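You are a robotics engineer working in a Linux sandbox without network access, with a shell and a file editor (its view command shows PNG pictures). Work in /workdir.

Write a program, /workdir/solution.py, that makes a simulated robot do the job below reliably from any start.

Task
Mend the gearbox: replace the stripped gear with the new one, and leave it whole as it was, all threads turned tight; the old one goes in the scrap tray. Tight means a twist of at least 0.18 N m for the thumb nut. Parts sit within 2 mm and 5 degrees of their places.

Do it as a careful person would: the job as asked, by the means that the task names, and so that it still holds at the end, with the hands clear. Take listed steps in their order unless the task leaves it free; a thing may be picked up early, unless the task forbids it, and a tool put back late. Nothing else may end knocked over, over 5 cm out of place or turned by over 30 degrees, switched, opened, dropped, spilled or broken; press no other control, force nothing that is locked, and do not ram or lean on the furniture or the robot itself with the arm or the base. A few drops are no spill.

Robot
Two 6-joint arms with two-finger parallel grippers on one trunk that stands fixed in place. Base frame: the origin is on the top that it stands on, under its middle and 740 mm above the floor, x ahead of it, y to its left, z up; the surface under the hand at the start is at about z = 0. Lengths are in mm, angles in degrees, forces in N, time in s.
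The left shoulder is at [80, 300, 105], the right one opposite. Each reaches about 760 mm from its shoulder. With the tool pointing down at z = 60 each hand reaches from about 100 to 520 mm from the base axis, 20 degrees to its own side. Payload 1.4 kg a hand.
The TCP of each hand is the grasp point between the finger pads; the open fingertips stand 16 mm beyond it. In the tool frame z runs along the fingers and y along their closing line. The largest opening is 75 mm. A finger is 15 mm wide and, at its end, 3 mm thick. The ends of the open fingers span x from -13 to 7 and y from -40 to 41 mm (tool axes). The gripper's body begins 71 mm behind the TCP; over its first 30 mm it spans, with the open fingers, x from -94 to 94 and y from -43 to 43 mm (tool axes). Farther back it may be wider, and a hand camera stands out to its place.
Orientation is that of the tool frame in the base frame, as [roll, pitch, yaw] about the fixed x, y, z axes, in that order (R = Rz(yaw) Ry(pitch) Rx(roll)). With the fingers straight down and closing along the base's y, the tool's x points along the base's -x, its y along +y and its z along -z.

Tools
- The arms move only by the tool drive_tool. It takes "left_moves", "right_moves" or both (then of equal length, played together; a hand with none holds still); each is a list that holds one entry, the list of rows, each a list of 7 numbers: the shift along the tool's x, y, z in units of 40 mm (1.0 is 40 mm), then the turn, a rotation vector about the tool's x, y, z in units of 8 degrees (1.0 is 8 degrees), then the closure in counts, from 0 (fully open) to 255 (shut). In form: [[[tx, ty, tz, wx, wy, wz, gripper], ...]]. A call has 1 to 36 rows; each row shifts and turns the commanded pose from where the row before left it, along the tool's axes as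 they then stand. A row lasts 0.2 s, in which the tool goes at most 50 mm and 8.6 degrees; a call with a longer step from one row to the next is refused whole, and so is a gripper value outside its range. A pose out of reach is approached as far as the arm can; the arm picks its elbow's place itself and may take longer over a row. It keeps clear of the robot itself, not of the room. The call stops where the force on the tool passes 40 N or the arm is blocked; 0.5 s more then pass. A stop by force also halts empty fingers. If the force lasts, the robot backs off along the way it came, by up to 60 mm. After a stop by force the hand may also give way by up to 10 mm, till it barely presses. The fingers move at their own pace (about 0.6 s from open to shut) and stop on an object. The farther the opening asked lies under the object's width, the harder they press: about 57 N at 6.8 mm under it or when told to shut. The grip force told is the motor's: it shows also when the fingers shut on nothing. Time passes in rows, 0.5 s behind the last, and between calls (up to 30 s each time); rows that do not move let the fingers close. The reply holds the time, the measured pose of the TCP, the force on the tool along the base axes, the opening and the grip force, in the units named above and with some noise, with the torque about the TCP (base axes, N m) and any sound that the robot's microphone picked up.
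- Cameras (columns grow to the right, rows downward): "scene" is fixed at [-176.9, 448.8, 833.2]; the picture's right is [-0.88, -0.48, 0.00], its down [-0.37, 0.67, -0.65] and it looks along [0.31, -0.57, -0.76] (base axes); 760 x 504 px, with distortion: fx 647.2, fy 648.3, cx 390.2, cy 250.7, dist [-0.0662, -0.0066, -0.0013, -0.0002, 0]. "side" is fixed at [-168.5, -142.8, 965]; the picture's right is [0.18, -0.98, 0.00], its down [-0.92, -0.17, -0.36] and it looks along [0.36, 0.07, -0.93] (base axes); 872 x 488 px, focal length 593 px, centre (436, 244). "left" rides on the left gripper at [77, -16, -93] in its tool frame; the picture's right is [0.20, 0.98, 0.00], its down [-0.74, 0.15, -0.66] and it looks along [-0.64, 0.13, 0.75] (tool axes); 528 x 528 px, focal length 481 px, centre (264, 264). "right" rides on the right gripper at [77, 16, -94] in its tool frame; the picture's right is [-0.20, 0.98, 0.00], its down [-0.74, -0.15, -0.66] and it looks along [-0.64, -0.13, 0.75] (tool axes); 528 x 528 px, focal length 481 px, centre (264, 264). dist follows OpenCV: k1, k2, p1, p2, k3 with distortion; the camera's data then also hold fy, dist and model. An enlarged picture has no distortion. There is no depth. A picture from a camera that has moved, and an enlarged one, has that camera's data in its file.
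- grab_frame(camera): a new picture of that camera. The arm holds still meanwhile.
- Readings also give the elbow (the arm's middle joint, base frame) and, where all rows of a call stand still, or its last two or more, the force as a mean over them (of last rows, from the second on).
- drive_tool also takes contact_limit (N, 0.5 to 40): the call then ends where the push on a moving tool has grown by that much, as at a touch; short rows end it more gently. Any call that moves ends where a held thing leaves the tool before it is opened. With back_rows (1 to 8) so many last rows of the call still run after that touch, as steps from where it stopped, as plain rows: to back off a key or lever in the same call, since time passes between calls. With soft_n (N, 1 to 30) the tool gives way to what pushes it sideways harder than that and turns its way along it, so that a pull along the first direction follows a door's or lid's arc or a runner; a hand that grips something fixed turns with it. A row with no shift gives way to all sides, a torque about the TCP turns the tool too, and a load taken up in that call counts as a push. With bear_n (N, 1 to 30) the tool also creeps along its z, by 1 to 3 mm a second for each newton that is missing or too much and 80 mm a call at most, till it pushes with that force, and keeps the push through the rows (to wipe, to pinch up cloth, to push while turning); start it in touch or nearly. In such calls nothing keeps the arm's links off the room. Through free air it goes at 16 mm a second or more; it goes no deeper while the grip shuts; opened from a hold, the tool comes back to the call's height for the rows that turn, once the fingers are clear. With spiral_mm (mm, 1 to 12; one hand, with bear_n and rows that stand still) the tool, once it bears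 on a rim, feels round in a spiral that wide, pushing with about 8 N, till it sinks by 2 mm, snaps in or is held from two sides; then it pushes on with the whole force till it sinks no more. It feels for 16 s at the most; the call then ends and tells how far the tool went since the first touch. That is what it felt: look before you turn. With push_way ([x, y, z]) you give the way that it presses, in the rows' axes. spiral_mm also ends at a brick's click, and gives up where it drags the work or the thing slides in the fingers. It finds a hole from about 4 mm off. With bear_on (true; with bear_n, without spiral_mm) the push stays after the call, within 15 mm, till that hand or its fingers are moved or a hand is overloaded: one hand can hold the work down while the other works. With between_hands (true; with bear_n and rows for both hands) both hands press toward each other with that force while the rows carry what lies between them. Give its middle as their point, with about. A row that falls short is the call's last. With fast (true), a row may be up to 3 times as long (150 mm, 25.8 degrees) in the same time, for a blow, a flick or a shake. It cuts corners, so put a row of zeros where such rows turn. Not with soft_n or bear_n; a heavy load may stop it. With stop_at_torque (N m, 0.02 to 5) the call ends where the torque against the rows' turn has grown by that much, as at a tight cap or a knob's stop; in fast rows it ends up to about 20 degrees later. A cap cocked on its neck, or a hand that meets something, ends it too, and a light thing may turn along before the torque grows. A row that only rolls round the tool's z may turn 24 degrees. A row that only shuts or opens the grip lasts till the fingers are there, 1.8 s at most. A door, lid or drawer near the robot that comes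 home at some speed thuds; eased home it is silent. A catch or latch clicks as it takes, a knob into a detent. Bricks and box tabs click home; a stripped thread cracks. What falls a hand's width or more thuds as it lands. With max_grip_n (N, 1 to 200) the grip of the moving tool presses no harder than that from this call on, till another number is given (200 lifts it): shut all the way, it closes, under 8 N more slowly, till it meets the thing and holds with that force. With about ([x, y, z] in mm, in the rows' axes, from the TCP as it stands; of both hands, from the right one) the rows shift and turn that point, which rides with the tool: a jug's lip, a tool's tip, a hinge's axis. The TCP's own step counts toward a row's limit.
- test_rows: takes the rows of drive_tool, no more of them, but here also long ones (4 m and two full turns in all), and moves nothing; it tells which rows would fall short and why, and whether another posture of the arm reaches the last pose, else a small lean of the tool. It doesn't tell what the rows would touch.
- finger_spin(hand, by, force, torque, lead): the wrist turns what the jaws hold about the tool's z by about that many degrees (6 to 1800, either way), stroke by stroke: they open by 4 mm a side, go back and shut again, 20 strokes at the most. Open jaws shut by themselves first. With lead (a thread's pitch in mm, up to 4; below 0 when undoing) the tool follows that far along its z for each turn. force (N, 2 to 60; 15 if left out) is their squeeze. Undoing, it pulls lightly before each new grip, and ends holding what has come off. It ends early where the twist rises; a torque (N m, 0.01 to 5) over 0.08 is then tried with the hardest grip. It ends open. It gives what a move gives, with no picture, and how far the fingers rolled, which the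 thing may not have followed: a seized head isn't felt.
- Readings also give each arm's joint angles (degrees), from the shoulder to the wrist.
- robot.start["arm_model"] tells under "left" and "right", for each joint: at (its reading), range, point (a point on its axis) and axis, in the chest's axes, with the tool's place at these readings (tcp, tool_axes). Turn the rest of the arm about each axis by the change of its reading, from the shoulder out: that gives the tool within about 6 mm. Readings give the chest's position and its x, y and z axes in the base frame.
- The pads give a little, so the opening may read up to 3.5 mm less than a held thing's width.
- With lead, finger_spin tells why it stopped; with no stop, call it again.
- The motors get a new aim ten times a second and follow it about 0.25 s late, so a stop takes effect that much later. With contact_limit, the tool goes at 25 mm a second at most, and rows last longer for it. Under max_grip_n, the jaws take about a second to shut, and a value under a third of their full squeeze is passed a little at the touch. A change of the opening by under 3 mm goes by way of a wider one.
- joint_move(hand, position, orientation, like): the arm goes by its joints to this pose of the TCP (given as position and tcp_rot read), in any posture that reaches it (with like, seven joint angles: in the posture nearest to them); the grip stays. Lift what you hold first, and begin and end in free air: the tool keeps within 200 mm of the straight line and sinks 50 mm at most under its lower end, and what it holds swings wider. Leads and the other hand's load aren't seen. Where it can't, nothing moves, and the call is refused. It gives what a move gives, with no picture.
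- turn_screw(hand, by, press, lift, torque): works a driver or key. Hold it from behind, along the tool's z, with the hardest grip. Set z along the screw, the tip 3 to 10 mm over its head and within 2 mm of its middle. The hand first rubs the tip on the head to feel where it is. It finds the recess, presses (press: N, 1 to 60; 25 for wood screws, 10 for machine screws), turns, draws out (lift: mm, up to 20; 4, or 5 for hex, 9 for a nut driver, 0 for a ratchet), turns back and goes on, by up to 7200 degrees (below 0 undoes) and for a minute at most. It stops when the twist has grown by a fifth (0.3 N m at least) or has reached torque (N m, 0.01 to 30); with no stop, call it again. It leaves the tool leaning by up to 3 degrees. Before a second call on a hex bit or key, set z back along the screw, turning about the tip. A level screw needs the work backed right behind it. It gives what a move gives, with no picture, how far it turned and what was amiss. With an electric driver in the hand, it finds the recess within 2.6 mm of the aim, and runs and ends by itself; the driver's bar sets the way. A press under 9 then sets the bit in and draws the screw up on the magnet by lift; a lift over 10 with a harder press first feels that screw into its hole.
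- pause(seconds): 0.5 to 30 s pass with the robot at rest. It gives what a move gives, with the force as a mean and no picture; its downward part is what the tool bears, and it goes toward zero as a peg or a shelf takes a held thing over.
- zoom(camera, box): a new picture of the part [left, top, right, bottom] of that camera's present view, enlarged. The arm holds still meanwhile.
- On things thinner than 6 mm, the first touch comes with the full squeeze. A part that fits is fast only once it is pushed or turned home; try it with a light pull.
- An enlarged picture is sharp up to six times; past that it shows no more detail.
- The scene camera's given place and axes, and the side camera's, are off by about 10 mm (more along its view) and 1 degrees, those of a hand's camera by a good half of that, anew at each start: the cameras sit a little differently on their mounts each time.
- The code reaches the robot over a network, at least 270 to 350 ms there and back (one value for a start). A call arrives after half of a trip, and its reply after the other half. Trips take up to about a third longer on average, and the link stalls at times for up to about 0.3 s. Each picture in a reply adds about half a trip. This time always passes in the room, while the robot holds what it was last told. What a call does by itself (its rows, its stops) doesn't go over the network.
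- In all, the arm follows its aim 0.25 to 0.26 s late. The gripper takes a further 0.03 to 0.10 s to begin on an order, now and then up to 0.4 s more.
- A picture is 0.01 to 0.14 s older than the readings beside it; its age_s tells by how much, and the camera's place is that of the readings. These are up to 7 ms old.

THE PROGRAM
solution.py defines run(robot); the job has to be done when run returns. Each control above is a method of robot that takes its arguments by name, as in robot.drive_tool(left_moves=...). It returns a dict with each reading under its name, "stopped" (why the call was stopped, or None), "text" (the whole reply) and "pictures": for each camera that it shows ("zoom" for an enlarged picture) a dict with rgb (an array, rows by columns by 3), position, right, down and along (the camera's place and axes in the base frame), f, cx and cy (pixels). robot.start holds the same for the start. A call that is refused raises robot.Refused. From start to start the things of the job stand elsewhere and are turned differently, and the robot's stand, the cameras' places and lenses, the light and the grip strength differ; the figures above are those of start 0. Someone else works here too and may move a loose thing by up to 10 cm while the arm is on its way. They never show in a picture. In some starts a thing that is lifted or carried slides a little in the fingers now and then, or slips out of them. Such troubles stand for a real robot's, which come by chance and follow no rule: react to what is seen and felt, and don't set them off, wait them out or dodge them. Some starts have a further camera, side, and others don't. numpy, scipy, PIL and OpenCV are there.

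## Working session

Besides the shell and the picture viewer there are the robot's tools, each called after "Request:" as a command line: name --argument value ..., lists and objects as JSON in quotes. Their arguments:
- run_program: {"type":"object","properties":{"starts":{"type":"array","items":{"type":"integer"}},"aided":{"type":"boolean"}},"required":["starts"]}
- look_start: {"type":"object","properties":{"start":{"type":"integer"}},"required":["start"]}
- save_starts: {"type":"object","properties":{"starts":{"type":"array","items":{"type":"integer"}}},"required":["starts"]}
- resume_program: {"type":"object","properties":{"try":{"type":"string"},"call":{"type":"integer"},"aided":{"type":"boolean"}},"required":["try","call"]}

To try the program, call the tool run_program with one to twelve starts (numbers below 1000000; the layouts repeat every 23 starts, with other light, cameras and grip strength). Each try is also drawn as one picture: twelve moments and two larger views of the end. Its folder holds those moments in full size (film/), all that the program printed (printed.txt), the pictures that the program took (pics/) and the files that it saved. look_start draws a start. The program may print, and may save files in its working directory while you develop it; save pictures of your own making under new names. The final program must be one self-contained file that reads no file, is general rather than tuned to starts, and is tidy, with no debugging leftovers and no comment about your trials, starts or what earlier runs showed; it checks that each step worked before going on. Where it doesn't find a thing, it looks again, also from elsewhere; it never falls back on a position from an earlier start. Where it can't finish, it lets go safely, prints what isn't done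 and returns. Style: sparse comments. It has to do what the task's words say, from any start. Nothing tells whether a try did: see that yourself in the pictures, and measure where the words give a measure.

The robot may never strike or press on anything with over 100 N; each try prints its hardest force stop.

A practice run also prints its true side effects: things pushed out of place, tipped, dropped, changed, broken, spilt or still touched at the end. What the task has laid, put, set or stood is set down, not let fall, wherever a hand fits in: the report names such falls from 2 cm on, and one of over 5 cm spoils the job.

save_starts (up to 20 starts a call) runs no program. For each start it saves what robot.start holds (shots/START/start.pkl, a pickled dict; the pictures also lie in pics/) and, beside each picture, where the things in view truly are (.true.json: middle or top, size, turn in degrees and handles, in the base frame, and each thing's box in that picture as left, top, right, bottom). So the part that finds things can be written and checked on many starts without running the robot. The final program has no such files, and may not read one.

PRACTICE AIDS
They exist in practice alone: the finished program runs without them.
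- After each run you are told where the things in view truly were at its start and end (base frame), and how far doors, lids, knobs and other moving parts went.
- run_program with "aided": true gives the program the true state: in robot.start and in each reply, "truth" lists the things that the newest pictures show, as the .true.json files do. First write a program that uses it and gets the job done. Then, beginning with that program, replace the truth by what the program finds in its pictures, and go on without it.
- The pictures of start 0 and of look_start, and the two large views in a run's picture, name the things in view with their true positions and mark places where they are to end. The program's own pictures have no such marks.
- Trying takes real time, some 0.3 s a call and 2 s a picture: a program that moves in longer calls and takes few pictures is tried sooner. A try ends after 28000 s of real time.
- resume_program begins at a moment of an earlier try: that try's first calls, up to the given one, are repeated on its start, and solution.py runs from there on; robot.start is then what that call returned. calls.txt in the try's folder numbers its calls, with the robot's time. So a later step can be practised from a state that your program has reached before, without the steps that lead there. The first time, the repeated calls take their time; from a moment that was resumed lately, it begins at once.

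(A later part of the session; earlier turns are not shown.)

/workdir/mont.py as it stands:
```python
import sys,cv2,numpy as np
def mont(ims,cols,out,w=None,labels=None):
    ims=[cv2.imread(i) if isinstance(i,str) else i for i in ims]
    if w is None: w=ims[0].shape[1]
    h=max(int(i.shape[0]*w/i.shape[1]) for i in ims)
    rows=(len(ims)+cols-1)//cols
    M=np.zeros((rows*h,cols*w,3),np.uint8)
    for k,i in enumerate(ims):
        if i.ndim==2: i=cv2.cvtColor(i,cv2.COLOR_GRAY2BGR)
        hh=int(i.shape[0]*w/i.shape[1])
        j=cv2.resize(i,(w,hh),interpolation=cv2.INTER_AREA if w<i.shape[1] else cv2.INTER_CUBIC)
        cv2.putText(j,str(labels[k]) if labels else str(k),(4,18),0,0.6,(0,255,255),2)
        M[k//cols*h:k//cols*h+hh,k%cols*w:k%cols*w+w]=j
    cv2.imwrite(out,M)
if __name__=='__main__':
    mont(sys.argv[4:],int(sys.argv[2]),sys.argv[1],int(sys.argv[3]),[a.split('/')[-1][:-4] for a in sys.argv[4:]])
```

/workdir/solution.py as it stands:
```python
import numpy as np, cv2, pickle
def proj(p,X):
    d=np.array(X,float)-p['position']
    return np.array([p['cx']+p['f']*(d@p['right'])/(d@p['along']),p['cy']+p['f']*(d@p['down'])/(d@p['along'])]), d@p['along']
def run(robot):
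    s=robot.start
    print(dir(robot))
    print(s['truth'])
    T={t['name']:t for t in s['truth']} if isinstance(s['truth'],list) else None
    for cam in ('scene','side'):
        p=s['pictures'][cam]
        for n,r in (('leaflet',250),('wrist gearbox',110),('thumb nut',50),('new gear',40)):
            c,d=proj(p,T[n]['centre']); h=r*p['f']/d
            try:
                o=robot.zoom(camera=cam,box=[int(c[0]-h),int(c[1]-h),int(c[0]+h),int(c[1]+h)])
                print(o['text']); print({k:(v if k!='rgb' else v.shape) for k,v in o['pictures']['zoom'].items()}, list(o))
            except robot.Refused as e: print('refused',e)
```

View /workdir/v/a.png

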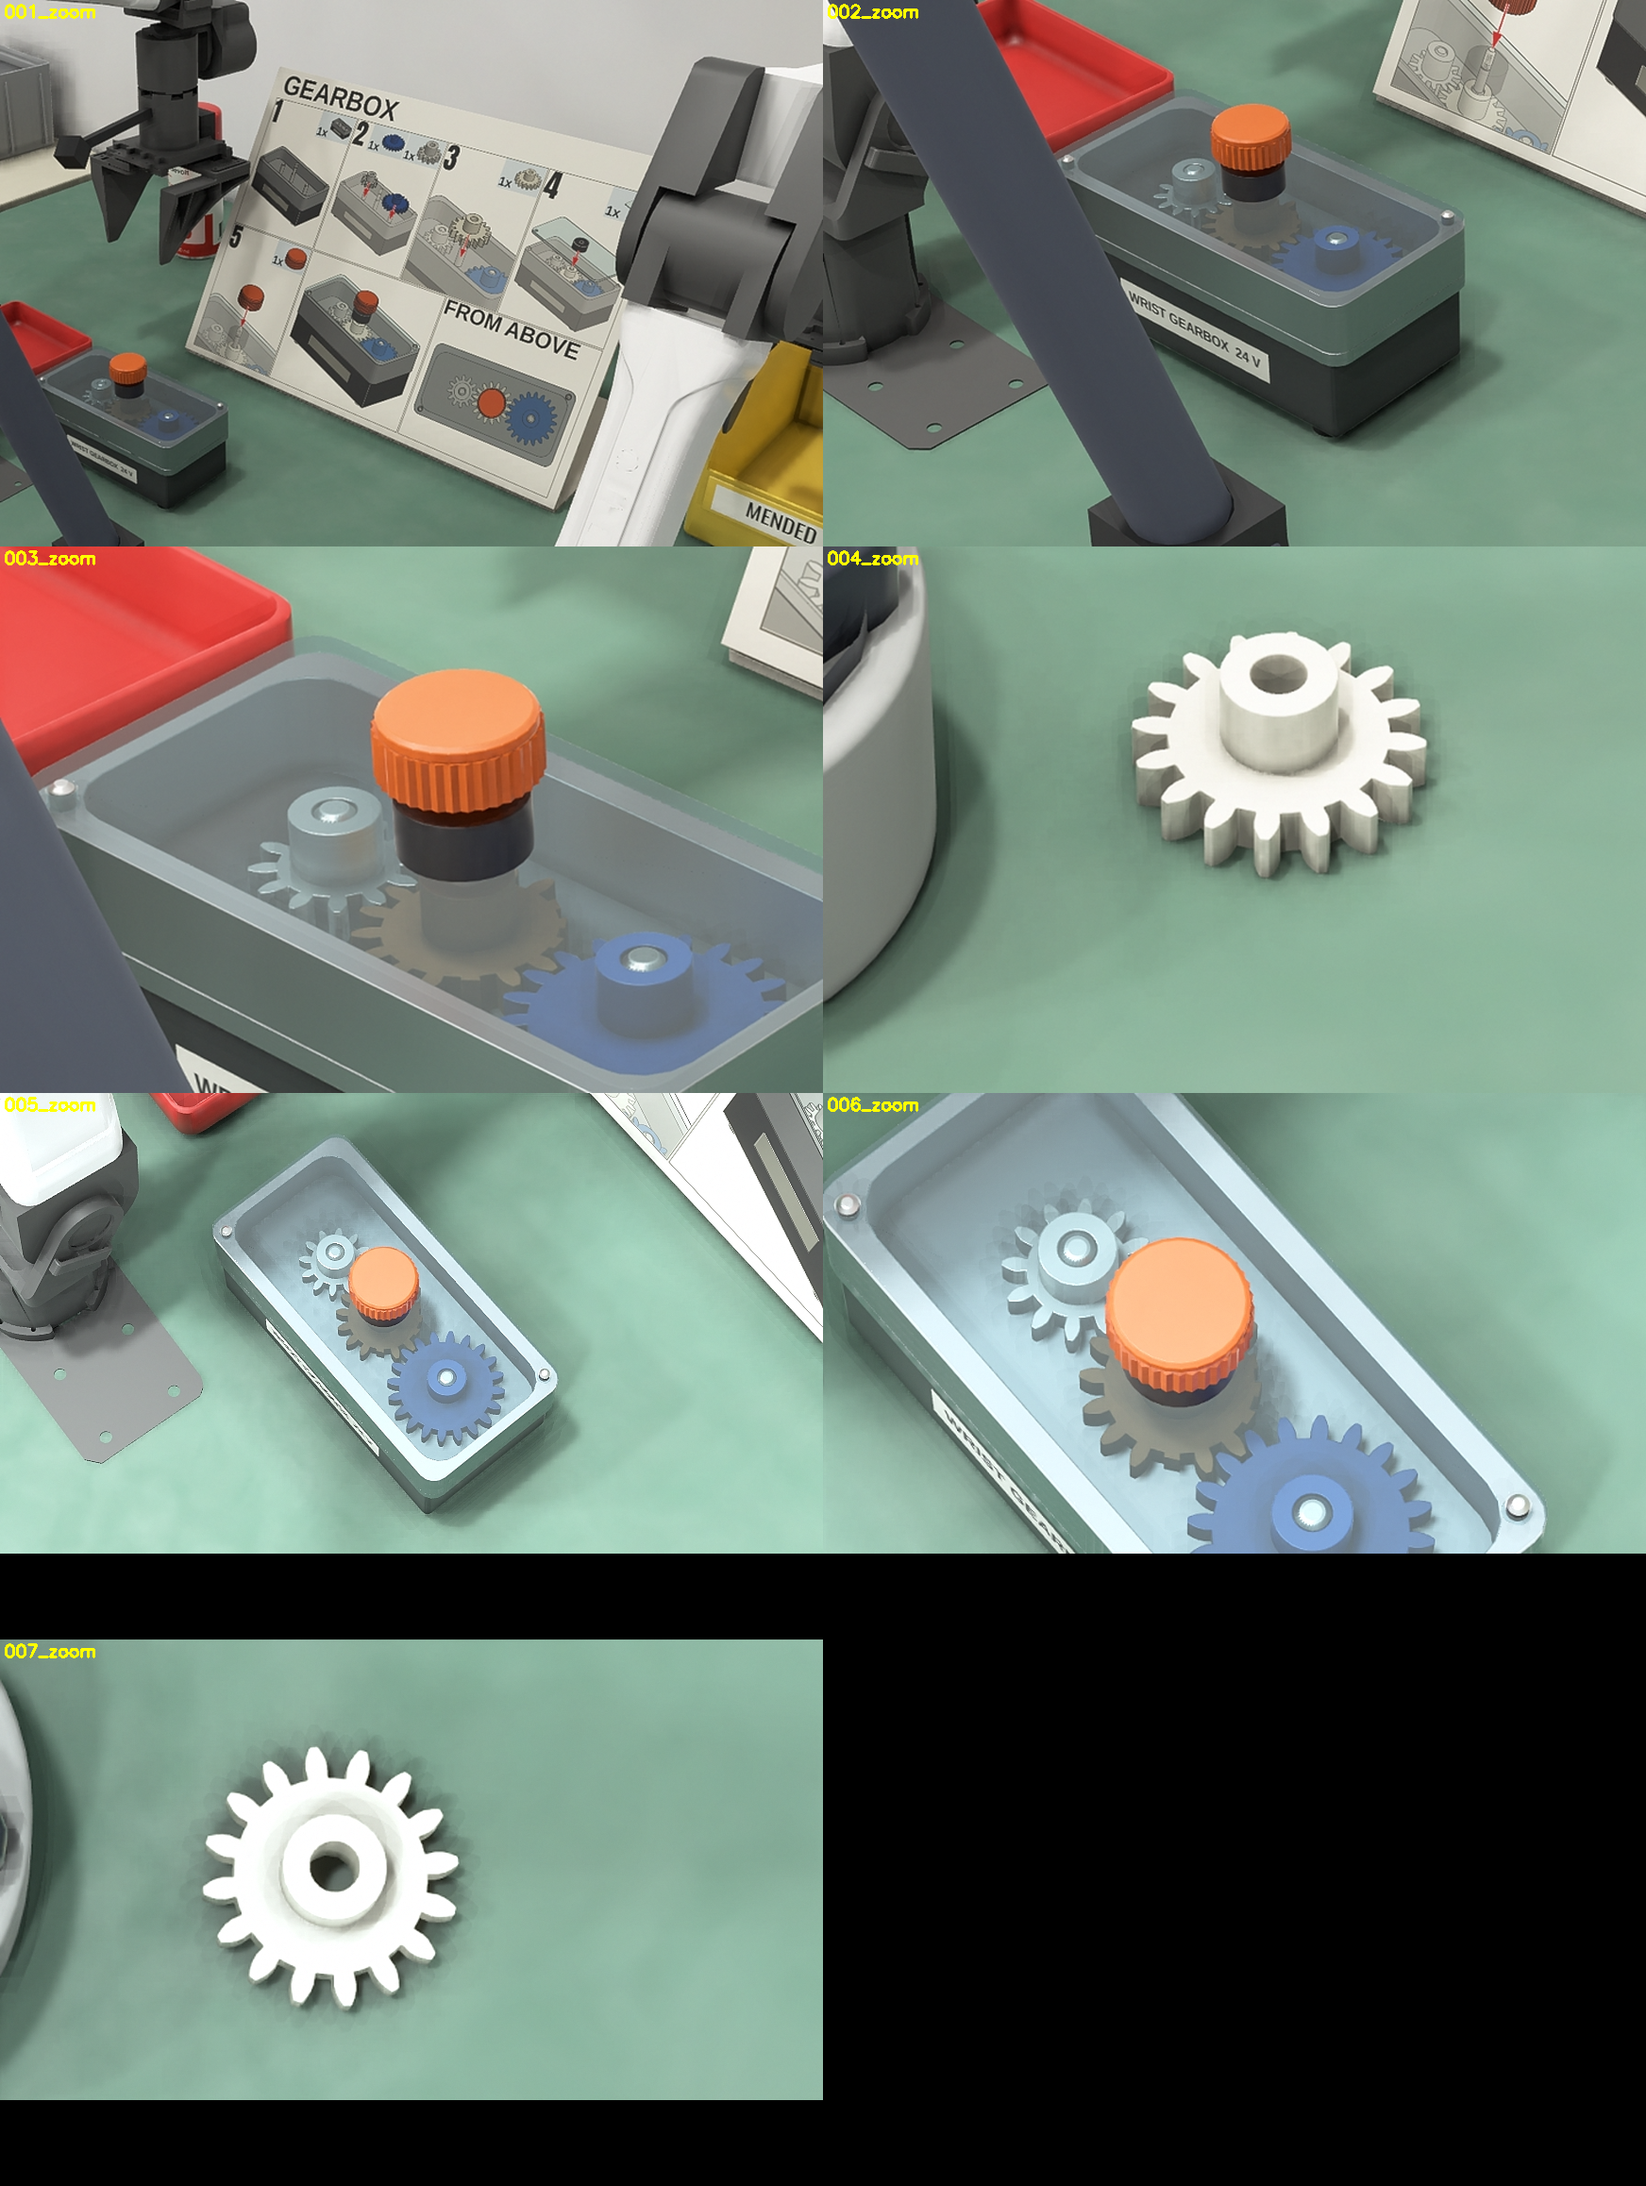

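```bash
cd /workdir; mkdir -p dev; cat > dev/kin0.py <<'E'
import numpy as np, cv2, pickle
from scipy.spatial.transform import Rotation as Rot
np.set_printoptions(precision=2,suppress=True,linewidth=200)
def Rx(a): return Rot.from_euler('x',a,degrees=True).as_matrix()
def Ry(a): return Rot.from_euler('y',a,degrees=True).as_matrix()
def Rz(a): return Rot.from_euler('z',a,degrees=True).as_matrix()
def rv(R): return Rot.from_matrix(R).as_rotvec(degrees=True)
def Rv(v): return Rot.from_rotvec(v,degrees=True).as_matrix()
DOWN=np.diag([-1.,1,-1])
def fk(h,q):
    s=1 if h=='right' else -1
    R=Rz(s*q[0]); p=np.array([60,-300*s,0])+R@[20,0,105]
    R=R@Ry(q[1]); p=p+R@[0,0,264]; el=p
    R=R@Ry(q[3]); p=p+R@[-60,0,245]
    R=R@Ry(q[4]); p=p+R@[0,0,74]
    R=R@Rx(s*(q[5]-90))@Rz(s*q[6]); p=p+R@[44,0,166.2]
    return p,R,el
def pose(r,h): return np.array(r[h+'_position'],float),Rot.from_euler('xyz',r[h+'_tcp_rot'],degrees=True).as_matrix()
class A:
    def __init__(s,robot,h,log):
        s.robot=robot;s.h=h;s.r=robot.start;s.p,s.R=pose(s.r,h);s.cp,s.cR=s.p.copy(),s.R.copy();s.g=0;s.log=log
    def took(s,r,tag=''):
        s.r=r;s.p,s.R=pose(r,s.h);h=s.h
        s.log.append((tag,h,s.cp.copy(),s.cR.copy(),r))
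        print(len(s.log),tag,'t',r['time'],'p',s.p,'err',s.p-s.cp,rv(s.R@s.cR.T),'F',r[h+'_force'],r[h+'_torque'],'w',r[h+'_gripper_width'],r[h+'_finger_force'],r['stopped'],list(r.get('pictures',{})))
        ex=[l for l in r['text'].split('\n') if not l.startswith(('left_','right_','chest','time'))]
        if ex: print('    ',ex)
        return r
    def go(s,p,R=None,g=None,v=30,w=7,hold=0,tag='',**kw):
        p=np.array(p,float);R=s.cR if R is None else R
        if g is not None: s.g=g
        a=rv(s.cR.T@R);n=int(max(1,np.ceil(np.linalg.norm(p-s.cp)/v),np.ceil(np.linalg.norm(a)/w)))
        rows=[];Rc=s.cR
        for i in range(n):
            rows.append([*(Rc.T@(p-s.cp)/n/40),*(a/n/8),s.g]);Rc=Rc@Rv(a/n)
        rows+=[[0,0,0,0,0,0,s.g]]*hold
        s.cp,s.cR=p,R
        return s.took(s.robot.drive_tool(**{s.h+'_moves':[[[float(x) for x in r] for r in rows]]},**kw),tag)
    def pic(s,cam=None):
        r=s.robot.grab_frame(camera=cam or s.h); s.log.append(('pic',s.h,s.cp,s.cR,r)); return r
E
cat > dev/e1.py <<'E'
def run(robot):
    log=[]
    try: exp(robot,log)
    finally: pickle.dump(log,open('log.pkl','wb'))
def exp(robot,log):
    T={t['name']:t for t in robot.start['truth']}
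    a=A(robot,'right',log)
    c=np.array(T['thumb nut']['centre'])
    r=a.go(a.cp);print(r['text'],list(r))
    a.go(a.cp)
    a.go(a.cp+[-60,0,50])
    a.go(a.cp)
    a.go(a.cp,hold=3)
    R=Rz(58)@DOWN
    a.go([c[0],c[1],180],R)
    a.go(a.cp)
    r=a.pic();print(r['text'],list(r))
    for d in ([1,0,0],)*6+([-1,0,0],)*8+([0,0,-1],)*6+([0,0,1],)*8:
        a.go(a.cp+d)
    a.go([c[0],c[1],140],R);a.pic()
    a.go([c[0],c[1],140],Rz(100)@DOWN);a.pic()
    a.go([c[0],c[1],140],Rz(-10)@DOWN);a.pic()
    r=robot.test_rows(right_moves=[[[0,0,-3,0,0,0,0],[0,0,-3,0,0,0,0]]]);print(r)
E
cat dev/kin0.py dev/e1.py > solution.py
python3 - <<'E'
import sys;sys.path.insert(0,'dev')
from kin0 import *
for s in range(6):
    st=pickle.load(open(f'shots/{s}/start.pkl','rb'))
    for h in ('left','right'):
        p,R,el=fk(h,st['arm_model'][h]['at']);P,RR=pose(st,h)
        c=st['pictures'][h]
        print(h,p-P,rv(R@RR.T),el-st[h+'_elbow'],RR.T@(c['position']-P),c['f'],c['cx'],c['rgb'].shape,c.get('dist'))
for s in range(40):
    st=pickle.load(open(f'shots/{s}/start.pkl','rb'))
    print(s,[(k,c['f'],c['rgb'].shape[:2],'dist' in c) for k,c in st['pictures'].items()]) if s%5==0 else 0
E
```

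```text
left [-0.05  0.26  0.16] [0.03 0.02 0.05] [3.69 0.28 3.04] [ 76.78 -15.22 -92.82] 481.0 264.0 (528, 528, 3) None
right [-0.01 -0.14  0.22] [0.01 0.05 0.04] [-1.2  -0.72 -0.96] [ 77.67  15.62 -93.34] 481.0 264.0 (528, 528, 3) None
left [-0.12 -0.3  -0.12] [ 0.02 -0.04 -0.01] [-1.41  0.58  3.67] [ 76.81 -15.99 -92.41] 481.0 264.0 (528, 528, 3) None
right [-0.11  0.01  0.25] [0.04 0.02 0.  ] [ 1.63 -0.17 -0.48] [ 77.86  15.79 -93.28] 481.0 264.0 (528, 528, 3) None
left [ 0.11  0.09 -0.11] [ 0.03  0.05 -0.04] [-1.97  1.3  -1.88] [ 76.74 -15.59 -92.65] 481.0 264.0 (528, 528, 3) None
right [ 0.1   0.   -0.01] [-0.03 -0.02  0.02] [ 1.33 -0.32  2.42] [ 77.57  15.8  -92.85] 481.0 264.0 (528, 528, 3) None
left [-0.04 -0.07  0.02] [ 0.04  0.04 -0.04] [-1.01  0.7  -0.26] [ 77.29 -15.59 -92.91] 481.0 264.0 (528, 528, 3) None
right [-0.04  0.15  0.17] [0.04 0.02 0.04] [ 0.49 -1.2   1.34] [ 77.71  15.92 -93.17] 481.0 264.0 (528, 528, 3) None
left [-0.34  0.02 -0.15] [0.03 0.04 0.02] [2.39 0.48 1.84] [ 77.11 -15.29 -92.54] 481.0 264.0 (528, 528, 3) None
right [ 0.08  0.24 -0.05] [0.01 0.04 0.04] [-0.23 -2.02  0.6 ] [ 76.47  15.49 -91.77] 481.0 264.0 (528, 528, 3) None
left [0.12 0.15 0.16] [-0.    0.02  0.04] [ 0.92  0.58 -1.55] [ 76.52 -15.32 -92.75] 481.0 264.0 (528, 528, 3) None
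right [0.16 0.14 0.03] [-0.01 -0.05  0.02] [ 1.08 -2.52 -0.27] [ 77.75  15.78 -92.87] 481.0 264.0 (528, 528, 3) None
0 [('scene', 647.2, (504, 760), True), ('right', 481.0, (528, 528), False), ('left', 481.0, (528, 528), False), ('side', 593.0, (488, 872), False)]
5 [('scene', 647.2, (504, 760), True), ('right', 481.0, (528, 528), False), ('left', 481.0, (528, 528), False), ('side', 655.5, (488, 872), False)]
10 [('scene', 647.2, (504, 760), True), ('right', 481.0, (528, 528), False), ('left', 481.0, (528, 528), False), ('side', 625.2, (488, 872), False)]
15 [('scene', 647.2, (504, 760), True), ('right', 481.0, (528, 528), False), ('left', 481.0, (528, 528), False), ('side', 455.2, (488, 872), False)]
20 [('scene', 610.2, (504, 760), True), ('right', 481.0, (528, 528), False), ('left', 481.0, (528, 528), False), ('side', 423.7, (488, 872), False)]
25 [('scene', 645.7, (504, 760), True), ('right', 481.0, (528, 528), False), ('left', 481.0, (528, 528), False), ('side', 620.3, (488, 872), False)]
30 [('scene', 647.2, (504, 760), True), ('right', 481.0, (528, 528), False), ('left', 481.0, (528, 528), False), ('side', 670.4, (488, 872), False)]
35 [('scene', 647.2, (504, 760), True), ('right', 481.0, (528, 528), False), ('left', 481.0, (528, 528), False), ('side', 670.4, (488, 872), False)]
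```

Request:
run_program --starts '[9]' --aided true

```text
start 9: the program ran to its end; ended at 49 s after 43 calls; force stops 0; side effects: none; picture: runs/004_start9/film.png
truly, at the start (base frame, mm): wrist gearbox middle [171.0, -123.0, 46.0], turned -101.0 degrees; steel pinion middle [178.0, -89.0, 56.0], turned -86.0 degrees; output gear middle [162.0, -168.0, 56.0], turned -92.0 degrees; new gear middle [288.0, -278.0, 10.0], turned -74.0 degrees; clear cover middle [171.0, -123.0, 76.0], turned -101.0 degrees; thumb nut middle [171.0, -123.0, 93.0], turned -101.0 degrees; stripped gear middle [171.0, -123.0, 56.0], turned -101.0 degrees; scrap tray top [210.0, 130.0, 4.0], turned -90.0 degrees; lid middle [525.0, 190.0, 153.0], turned -80.0 degrees; penetrating oil can middle [525.0, 190.0, 81.0], turned -80.0 degrees; leaflet middle [520.0, -168.0, 133.0], turned -89.0 degrees; spacer sleeve middle [260.0, 240.0, 15.0], turned -80.0 degrees; scrap tray middle [210.0, 130.0, 15.0], turned -90.0 degrees; parts bin middle [525.0, -560.0, 63.0], turned -90.0 degrees; parts bin middle [525.0, 680.0, 63.0], turned -93.0 degrees
truly, at the end (base frame, mm): wrist gearbox middle [171.0, -123.0, 46.0], turned -101.0 degrees; steel pinion middle [178.0, -89.0, 56.0], turned -86.0 degrees; output gear middle [162.0, -168.0, 56.0], turned -92.0 degrees; new gear middle [288.0, -278.0, 10.0], turned -74.0 degrees; clear cover middle [171.0, -123.0, 76.0], turned -101.0 degrees; thumb nut middle [171.0, -123.0, 93.0], turned -101.0 degrees; stripped gear middle [171.0, -123.0, 56.0], turned -101.0 degrees; scrap tray top [210.0, 130.0, 4.0], turned -90.0 degrees; lid middle [525.0, 190.0, 153.0], turned -80.0 degrees; penetrating oil can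 middle [525.0, 190.0, 81.0], turned -80.0 degrees; spacer sleeve middle [260.0, 240.0, 15.0], turned -80.0 degrees; scrap tray middle [210.0, 130.0, 15.0], turned -90.0 degrees; leaflet middle [520.0, -168.0, 133.0], turned -89.0 degrees; parts bin middle [525.0, 680.0, 63.0], turned -93.0 degrees
 -8.4] [-0.17 -0.38  0.4 ] F [1.2, 0.2, 0.0] [-0.02, 0.02, 0.01] w 75.2 0.0 None []
     ["right joints allow a turn about the tool's z of: [60.0, -190.0]"]
{'stopped': None, 'text': 'right hand would fall short: row 1, 2 (row 1: joint 4 at its end (1 is at the shoulder); short by 74.0 mm and 0.0 degrees; no clear posture reaches the last pose from here)', 'right hand would fall short': 'row 1, 2 (row 1: joint 4 at its end (1 is at the shoulder); short by 74.0 mm and 0.0 degrees; no clear posture reaches the last pose from here)', 'truth': [{'name': 'wrist gearbox', 'centre': [171.0, -123.0, 46.0], 'size': [164.0, 80.0, 91.0], 'yaw': -101.0, 'tilt': 0, 'foot_top_z': [0.0, 91.0]}, {'name': 'steel pinion', 'centre': [178.0, -89.0, 56.0], 'size': [35.0, 35.0, 20.0], 'yaw': -86.0, 'tilt': 0, 'foot_top_z': [46.0, 66.0]}, {'name': 'output gear', 'centre': [162.0, -168.0, 56.0], 'size': [55.0, 55.0, 20.0], 'yaw': -92.0, 'tilt': 0, 'foot_top_z': [46.0, 66.0]}, {'name': 'new gear', 'centre': [288.0, -278.0, 10.0], 'size': [45.0, 45.0, 20.0], 'yaw': -74.0, 'tilt': 0, 'foot_top_z': [0.0, 20.0]}, {'name': 'clear cover', 'centre': [171.0, -123.0, 76.0], 'size': [164.0, 80.0, 16.0], 'yaw': -101.0, 'tilt': 0, 'foot_top_z': [68.0, 84.0]}, {'name': 'thumb nut', 'centre': [171.0, -123.0, 93.0], 'size': [32.0, 32.0, 18.0], 'yaw': -101.0, 'tilt': 0, 'foot_top_z': [84.0, 102.0]}, {'name': 'stripped gear', 'centre': [171.0, -123.0, 56.0], 'size': [45.0, 45.0, 20.0], 'yaw': -101.0, 'tilt': 0, 'foot_top_z':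 [46.0, 66.0]}, {'name': 'scrap tray', 'top': [210.0, 130.0, 4.0], 'size': [124.0, 94.0], 'yaw': -90.0}, {'name': 'lid', 'centre': [525.0, 190.0, 153.0], 'size': [66.0, 66.0, 46.0], 'yaw': -80.0, 'tilt': 0, 'foot_top_z': [130.0, 176.0]}, {'name': 'penetrating oil can', 'centre': [525.0, 190.0, 81.0], 'size': [66.0, 66.0, 162.0], 'yaw': -80.0, 'tilt': 0, 'foot_top_z': [0.0, 162.0]}, {'name': 'spacer sleeve', 'centre': [260.0, 240.0, 15.0], 'size': [14.0, 13.0, 29.0], 'yaw': -80.0, 'tilt': 0, 'foot_top_z': [0.0, 29.0]}, {'name': 'scrap tray', 'centre': [210.0, 130.0, 15.0], 'size': [130.0, 100.0, 30.0], 'yaw': -90.0, 'tilt': 0, 'foot_top_z': [0.0, 30.0]}, {'name': 'leaflet', 'centre': [520.0, -168.0, 133.0], 'size': [420.0, 193.0, 265.0], 'yaw': -89.0, 'tilt': 0, 'foot_top_z': [0.0, 265.0]}, {'name': 'parts bin', 'centre': [525.0, 680.0, 63.0], 'size': [150.0, 235.0, 125.0], 'yaw': -93.0, 'tilt': 0, 'foot_top_z': [0.0, 125.0], 'handles': [[411.0, 686.0, 65.0]]}], 'pictures': {}}
```

```bash
cd /workdir; grep -v "joints allow" runs/004_start9/printed.txt | cut -c1-170 | head -80; ls runs/004_start9; python3 mont.py v/a.png 4 480 $(ls runs/004_start9/pics/*right.png | tail -4)
```

```text
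1  t 0.9 p [ 398.  -298.1  130.7] err [0. 0. 0.] [0. 0. 0.] F [-0.7, -0.7, -0.2] [0.03, -0.04, 0.0] w 75.2 0.1 None []
time: 0.9
left_position: [400.1, 297.5, 115.7]
left_tcp_rot: [-179.8, 0.5, 180.0]
left_force: [-0.1, -0.4, 0.5]
left_mean force: [-0.36, -0.06, -0.01]
left_torque: [-0.01, 0.01, -0.02]
left_gripper_width: 74.8
left_finger_force: 0.0
left_joint angles: [0.3, 24.7, 0.0, 76.5, 78.4, 89.8, 0.3]
left_elbow: [186.1, 299.2, 344.5]
right_position: [398.0, -298.1, 130.7]
right_tcp_rot: [179.8, 0.0, 179.9]
right_force: [-0.7, -0.7, -0.2]
right_mean force: [-0.34, 0.31, 0.09]
right_torque: [0.03, -0.04, 0.0]
right_gripper_width: 75.2
right_finger_force: 0.1
right_joint angles: [0.2, 24.9, 0.0, 72.8, 82.3, 89.8, 0.3]
right_elbow: [192.1, -298.8, 343.6]
chest position: [0.1, -0.0, 105.0]
2  t 2.0 p [ 398.  -298.1  130.7] err [0. 0. 0.] [0. 0. 0.] F [0.9, -0.1, -0.3] [0.02, 0.0, -0.01] w 75.2 0.0 None []
3  t 3.4 p [ 345.5 -298.6  172.6] err [ 7.5 -0.5 -8.1] [-0.  -0.1 -0.1] F [2.0, 1.0, 0.3] [-0.01, 0.0, 0.01] w 75.2 0.0 None []
4  t 4.5 p [ 345.5 -298.6  172.5] err [ 7.5 -0.5 -8.2] [-0.  -0.1 -0.1] F [1.1, 1.0, 0.1] [0.02, -0.02, -0.02] w 75.2 0.0 None []
5  t 6.2 p [ 345.5 -298.6  172.5] err [ 7.5 -0.5 -8.2] [-0.  -0.1 -0.1] F [1.1, 0.5, -0.7] [-0.01, -0.03, 0.02] w 75.2 0.0 None []
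6  t 8.8 p [ 177.8 -122.9  171.9] err [ 6.8  0.1 -8.1] [-0.01 -0.58  0.1 ] F [0.9, 0.4, 0.9] [0.01, 0.01, -0.03] w 75.2 0.1 None []
7  t 9.8 p [ 177.5 -122.7  171.9] err [ 6.5  0.3 -8.1] [ 0.04 -0.5   0.1 ] F [-0.1, -0.7, -0.4] [-0.01, 0.01, -0.02] w 75.2 0.1 None []
taken ['stopped', 'text', 'taken', 'truth', 'pictures']
9  t 11.4 p [ 178.6 -122.8  171.8] err [ 6.6  0.2 -8.2] [ 0.04 -0.5  -0.  ] F [0.3, -1.1, -0.1] [-0.02, -0.01, 0.04] w 75.2 0.0 None []
10  t 12.5 p [ 178.6 -122.8  171.8] err [ 5.6  0.2 -8.2] [ 0.04 -0.5  -0.  ] F [-0.3, -0.3, -0.7] [-0.05, -0.02, 0.04] w 75.2 0.1 None []
11  t 13.5 p [ 179.8 -122.5  171.9] err [ 5.8  0.5 -8.1] [ 0.04 -0.5  -0.1 ] F [0.4, -0.1, -0.3] [0.05, 0.0, 0.0] w 75.2 0.0 None []
12  t 14.6 p [ 180.1 -122.4  172. ] err [ 5.1  0.6 -8. ] [ 0.04 -0.5  -0.1 ] F [-0.6, -1.4, 0.1] [-0.02, 0.0, -0.02] w 75.2 0.1 None []
13  t 15.6 p [ 181.6 -122.2  171.6] err [ 5.6  0.8 -8.4] [-0.04 -0.45 -0.1 ] F [-0.3, -0.4, -0.4] [0.03, 0.0, -0.03] w 75.2 0.0 None []
14  t 16.7 p [ 182.1 -122.2  171.6] err [ 5.1  0.8 -8.4] [-0.04 -0.45 -0.1 ] F [-0.8, -0.6, -0.3] [0.02, -0.02, -0.02] w 75.2 0.0 None []
15  t 17.9 p [ 182.  -122.4  171.6] err [ 6.   0.6 -8.4] [-0.04 -0.45 -0.1 ] F [0.3, 1.3, 0.1] [0.03, 0.03, 0.01] w 75.2 0.0 None []
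16  t 19.0 p [ 181.4 -122.7  171.5] err [ 6.4  0.3 -8.5] [-0.04 -0.45  0.1 ] F [0.1, -0.3, 0.2] [-0.02, 0.0, -0.02] w 75.2 0.1 None []
17  t 20.0 p [ 180.7 -122.4  171.5] err [ 6.7  0.6 -8.5] [-0.04 -0.45  0.1 ] F [0.4, -0.2, -0.4] [0.01, 0.0, 0.01] w 75.2 0.2 None []
18  t 21.1 p [ 179.5 -122.3  171.5] err [ 6.5  0.7 -8.5] [-0.04 -0.45  0.1 ] F [0.3, 0.2, -0.2] [-0.05, -0.02, -0.04] w 75.2 0.0 None []
19  t 22.1 p [ 179.  -122.8  171.5] err [ 7.   0.2 -8.5] [-0.04 -0.45  0.1 ] F [0.4, 0.7, 0.9] [0.01, 0.0, -0.04] w 75.2 0.0 None []
20  t 23.1 p [ 178.  -123.   171.6] err [ 7.   0.  -8.4] [-0.04 -0.45  0.1 ] F [0.9, 0.4, -0.3] [-0.02, -0.01, 0.02] w 75.2 0.2 None []
21  t 24.1 p [ 177.1 -122.7  171.2] err [ 7.1  0.3 -8.8] [-0.04 -0.45  0.1 ] F [0.9, 0.0, 1.1] [0.0, 0.02, 0.0] w 75.2 0.0 None []
22  t 25.2 p [ 176.  -122.6  171.4] err [ 7.   0.4 -8.6] [-0.04 -0.45  0.1 ] F [-0.3, -0.9, -0.2] [0.02, 0.03, -0.03] w 75.2 0.1 None []
23  t 26.2 p [ 176.  -122.9  170.5] err [ 7.   0.1 -8.5] [-0.04 -0.45  0.1 ] F [0.3, 0.8, 0.9] [-0.02, -0.01, 0.0] w 75.2 0.1 None []
24  t 27.2 p [ 175.8 -123.   169.5] err [ 6.8  0.  -8.5] [-0.13 -0.39 -0.  ] F [0.7, 1.3, 0.8] [0.0, 0.0, -0.01] w 75.2 0.0 None []
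25  t 28.3 p [ 175.9 -122.9  168.6] err [ 6.9  0.1 -8.4] [-0.13 -0.39 -0.  ] F [0.2, 0.3, 1.0] [0.0, 0.01, -0.02] w 75.2 0.0 None []
26  t 29.3 p [ 175.7 -123.3  167.5] err [ 6.7 -0.3 -8.5] [-0.13 -0.39 -0.  ] F [0.2, 1.0, 0.7] [0.0, 0.01, 0.03] w 75.2 0.1 None []
27  t 30.4 p [ 175.6 -122.8  167. ] err [ 6.6  0.2 -8. ] [-0.04 -0.45 -0.  ] F [1.3, 1.1, -0.4] [-0.02, -0.01, -0.01] w 75.2 0.1 None []
28  t 31.5 p [ 175.4 -122.9  165.8] err [ 6.4  0.1 -8.2] [-0.13 -0.39 -0.  ] F [0.6, 0.6, 0.0] [-0.01, 0.01, 0.04] w 75.2 0.1 None []
29  t 32.6 p [ 175.4 -123.   166.3] err [ 6.4  0.  -8.7] [-0.13 -0.39 -0.  ] F [-0.8, 0.6, -0.4] [0.01, 0.01, 0.0] w 75.2 0.0 None []
30  t 33.6 p [ 175.5 -122.9  166.7] err [ 6.5  0.1 -9.3] [-0.13 -0.39 -0.  ] F [-1.3, -0.6, -0.6] [-0.02, -0.01, -0.03] w 75.2 0.0 None []
31  t 34.6 p [ 175.8 -122.5  168.3] err [ 6.8  0.5 -8.7] [ 0.04 -0.5  -0.  ] F [-0.2, -0.6, -0.5] [0.02, 0.03, 0.01] w 75.2 0.0 None []
32  t 35.7 p [ 175.7 -122.6  169. ] err [ 6.7  0.4 -9. ] [ 0.04 -0.5  -0.  ] F [-0.3, -0.1, -0.7] [-0.02, -0.02, 0.01] w 75.2 0.0 None []
33  t 36.7 p [ 175.5 -122.8  170.6] err [ 6.5  0.2 -8.4] [ 0.04 -0.5  -0.  ] F [-0.9, -0.8, -0.9] [0.01, 0.01, 0.01] w 75.2 0.1 None []
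34  t 37.7 p [ 175.8 -122.2  171.5] err [ 6.8  0.8 -8.5] [ 0.13 -0.55 -0.  ] F [-0.7, -0.8, -0.8] [-0.01, 0.02, 0.03] w 75.2 0.1 None []
35  t 38.8 p [ 175.5 -122.6  172.1] err [ 6.5  0.4 -8.9] [ 0.04 -0.5  -0.  ] F [0.8, 0.8, 0.2] [0.02, 0.02, -0.01] w 75.2 0.1 None []
36  t 39.8 p [ 175.5 -122.5  173.1] err [ 6.5  0.5 -8.9] [ 0.04 -0.5  -0.  ] F [0.0, -0.5, 0.3] [-0.01, 0.05, 0.0] w 75.2 0.1 None []
37  t 41.1 p [ 177.  -123.7  132. ] err [ 6.  -0.7 -8. ] [-0.13 -0.39 -0.1 ] F [0.4, 0.3, 0.9] [0.01, 0.01, -0.02] w 75.2 0.1 None []
39  t 43.7 p [ 177.5 -122.4  131.9] err [ 6.5  0.6 -8.1] [ 0.07 -0.39  0.  ] F [0.0, 0.9, 0.4] [0.02, 0.0, -0.03] w 75.2 0.0 None []
41  t 48.3 p [ 177.5 -122.3  131.6] err [ 6.5  0.7 -8.4] [-0.17 -0.38  0.4 ] F [1.2, 0.2, 0.0] [-0.02, 0.02, 0.01] w 75.2 0.0 None []
{'stopped': None, 'text': 'right hand would fall short: row 1, 2 (row 1: joint 4 at its end (1 is at the shoulder); short by 74.0 mm and 0.0 degrees; no clear posture rea
calls.txt
film
film.png
log.pkl
pics
printed.txt
solution.py
```

View /workdir/v/a.png

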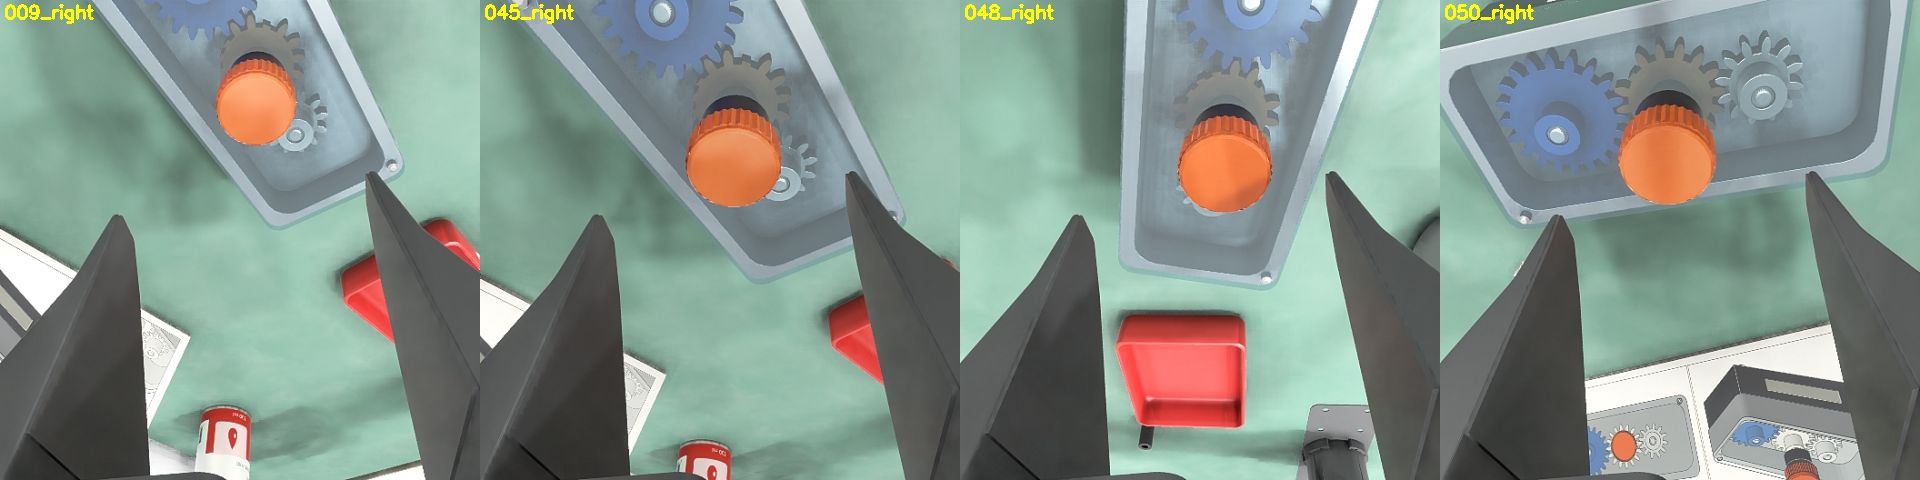

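```bash
cd /workdir; ls runs/004_start9/pics | tr '\n' ' '; sed -i "s/'left_','right_','chest','time'/'left_','right_','chest','time','right joints allow','left joints allow'/" dev/kin0.py
cat > dev/e1.py <<'E'
def run(robot):
    log=[]
    try: exp(robot,log)
    finally: pickle.dump(log,open('log.pkl','wb')); print('\n'*1500)
def exp(robot,log):
    a=A(robot,'right',log)
    p0=a.cp.copy()
    a.go(p0+[0,0,1])
    a.go(p0+[0,0,2])
    a.go(p0+[0,0,4])
    a.go(p0+[0,0,8])
    a.go(p0+[0,0,12])
    a.go(p0+[0,0,16])
    for k in range(2):
        a.go(p0+[-60,0,50])
        a.go(p0)
    a.go(p0+[-60,0,50],hold=4)
    a.go(p0,hold=4)
    a.go(p0+[-60,0,50],v=8)
    a.go(p0,v=8)
    for k in range(2):
        a.go(p0+[-120,0,0])
        a.go(p0+[-120,0,-70])
        a.go(p0+[-120,0,0])
        a.go(p0+[-120,0,70])
        a.go(p0+[-120,0,0])
        a.go(p0+[-120,80,0])
        a.go(p0+[-120,0,0])
        a.go(p0+[-120,-80,0])
    p1=np.array([200,60,140]);R=Rz(68)@DOWN
    a.go(p1,R)
    for d in ([2,0,0],)*4+([-2,0,0],)*6+([0,0,-2],)*5+([0,0,2],)*8+([0,2,0],)*4+([0,-2,0],)*5:
        a.go(a.cp+d,tag=str(d))
    a.go(p0+[-120,0,0],DOWN)
    a.go(p0,DOWN)
    a.cp=p0+[-100,0,0]
    a.took(robot.joint_move(hand='right',position=list(a.cp),orientation=[180,0,180]),'jm')
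    a.go(a.cp)
    a.go(a.cp+[0,0,10])
    a.go(a.cp+[0,0,-10])
E
cat dev/kin0.py dev/e1.py > solution.py
```

```text
000_left.json 000_left.png 000_right.json 000_right.png 000_scene.json 000_scene.png 000_side.json 000_side.png 009_right.json 009_right.png 045_right.json 045_right.png 048_right.json 048_right.png 050_right.json 050_right.png 
```

Request:
run_program --starts '[9]'

```text
start 9: the program ran to its end; ended at 93 s after 69 calls; force stops 0; side effects: none; picture: runs/005_start9/film.png
truly, at the start (base frame, mm): wrist gearbox middle [171.0, -123.0, 46.0], turned -101.0 degrees; steel pinion middle [178.0, -89.0, 56.0], turned -86.0 degrees; output gear middle [162.0, -168.0, 56.0], turned -92.0 degrees; new gear middle [288.0, -278.0, 10.0], turned -74.0 degrees; clear cover middle [171.0, -123.0, 76.0], turned -101.0 degrees; thumb nut middle [171.0, -123.0, 93.0], turned -101.0 degrees; stripped gear middle [171.0, -123.0, 56.0], turned -101.0 degrees; scrap tray top [210.0, 130.0, 4.0], turned -90.0 degrees; lid middle [525.0, 190.0, 153.0], turned -80.0 degrees; penetrating oil can middle [525.0, 190.0, 81.0], turned -80.0 degrees; leaflet middle [520.0, -168.0, 133.0], turned -89.0 degrees; spacer sleeve middle [260.0, 240.0, 15.0], turned -80.0 degrees; scrap tray middle [210.0, 130.0, 15.0], turned -90.0 degrees; parts bin middle [525.0, -560.0, 63.0], turned -90.0 degrees; parts bin middle [525.0, 680.0, 63.0], turned -93.0 degrees
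truly, at the end (base frame, mm): wrist gearbox middle [171.0, -123.0, 46.0], turned -101.0 degrees; steel pinion middle [178.0, -89.0, 56.0], turned -86.0 degrees; output gear middle [162.0, -168.0, 56.0], turned -92.0 degrees; new gear middle [288.0, -278.0, 10.0], turned -74.0 degrees; clear cover middle [171.0, -123.0, 76.0], turned -101.0 degrees; thumb nut middle [171.0, -123.0, 93.0], turned -101.0 degrees; stripped gear middle [171.0, -123.0, 56.0], turned -101.0 degrees; scrap tray top [210.0, 130.0, 4.0], turned -90.0 degrees; lid middle [525.0, 190.0, 153.0], turned -80.0 degrees; penetrating oil can middle [525.0, 190.0, 81.0], turned -80.0 degrees; spacer sleeve middle [260.0, 240.0, 15.0], turned -80.0 degrees; leaflet middle [520.0, -168.0, 133.0], turned -89.0 degrees; scrap tray middle [210.0, 130.0, 15.0], turned -90.0 degrees; parts bin middle [525.0, -560.0, 63.0], turned -90.0 degrees; parts bin middle [525.0, 680.0, 63.0], turned -93.0 degrees
 -0.  ] F [0.2, 0.1, 0.2] [-0.02, 0.01, -0.03] w 75.2 0.0 None []
63 [0, -2, 0] t 83.2 p [212.1  54.5 122.1] err [ 16.1  -3.5 -23.9] [ 0.26 -0.43 -0.  ] F [0.7, 1.0, 0.9] [0.0, 0.0, 0.03] w 75.2 0.1 None []
64  t 86.7 p [ 294.4 -300.6  105.9] err [ 16.4  -2.5 -24.8] [ 0.2 -0.4  0. ] F [-0.8, -0.4, 0.3] [0.02, 0.02, 0.0] w 75.2 0.1 None []
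65  t 88.3 p [ 414.7 -300.8  106.4] err [ 16.7  -2.7 -24.3] [ 0.2 -0.4  0.2] F [-1.0, 0.7, -0.9] [-0.01, -0.04, 0.03] w 75.2 0.1 None []
66 jm t 89.7 p [ 298.5 -298.5  130.4] err [ 0.5 -0.4 -0.3] [-0.1 -0.2 -0.2] F [1.1, -1.0, -0.3] [0.05, 0.0, 0.0] w 75.2 0.1 None []
67  t 90.7 p [ 298.4 -298.4  130.4] err [ 0.4 -0.3 -0.3] [-0.1 -0.1 -0.1] F [1.3, 1.7, 0.0] [0.01, 0.0, 0.0] w 75.2 0.0 None []
68  t 91.7 p [ 297.3 -298.4  139.9] err [-0.7 -0.3 -0.8] [-0.   0.  -0.2] F [-0.3, -0.6, -0.4] [0.02, 0.0, 0.0] w 75.2 0.1 None []
69  t 92.8 p [ 297.3 -297.9  131. ] err [-0.7  0.2  0.3] [-0.1  0.  -0.2] F [0.2, 0.4, 0.6] [-0.02, 0.0, 0.03] w 75.2 0.1 None []
```

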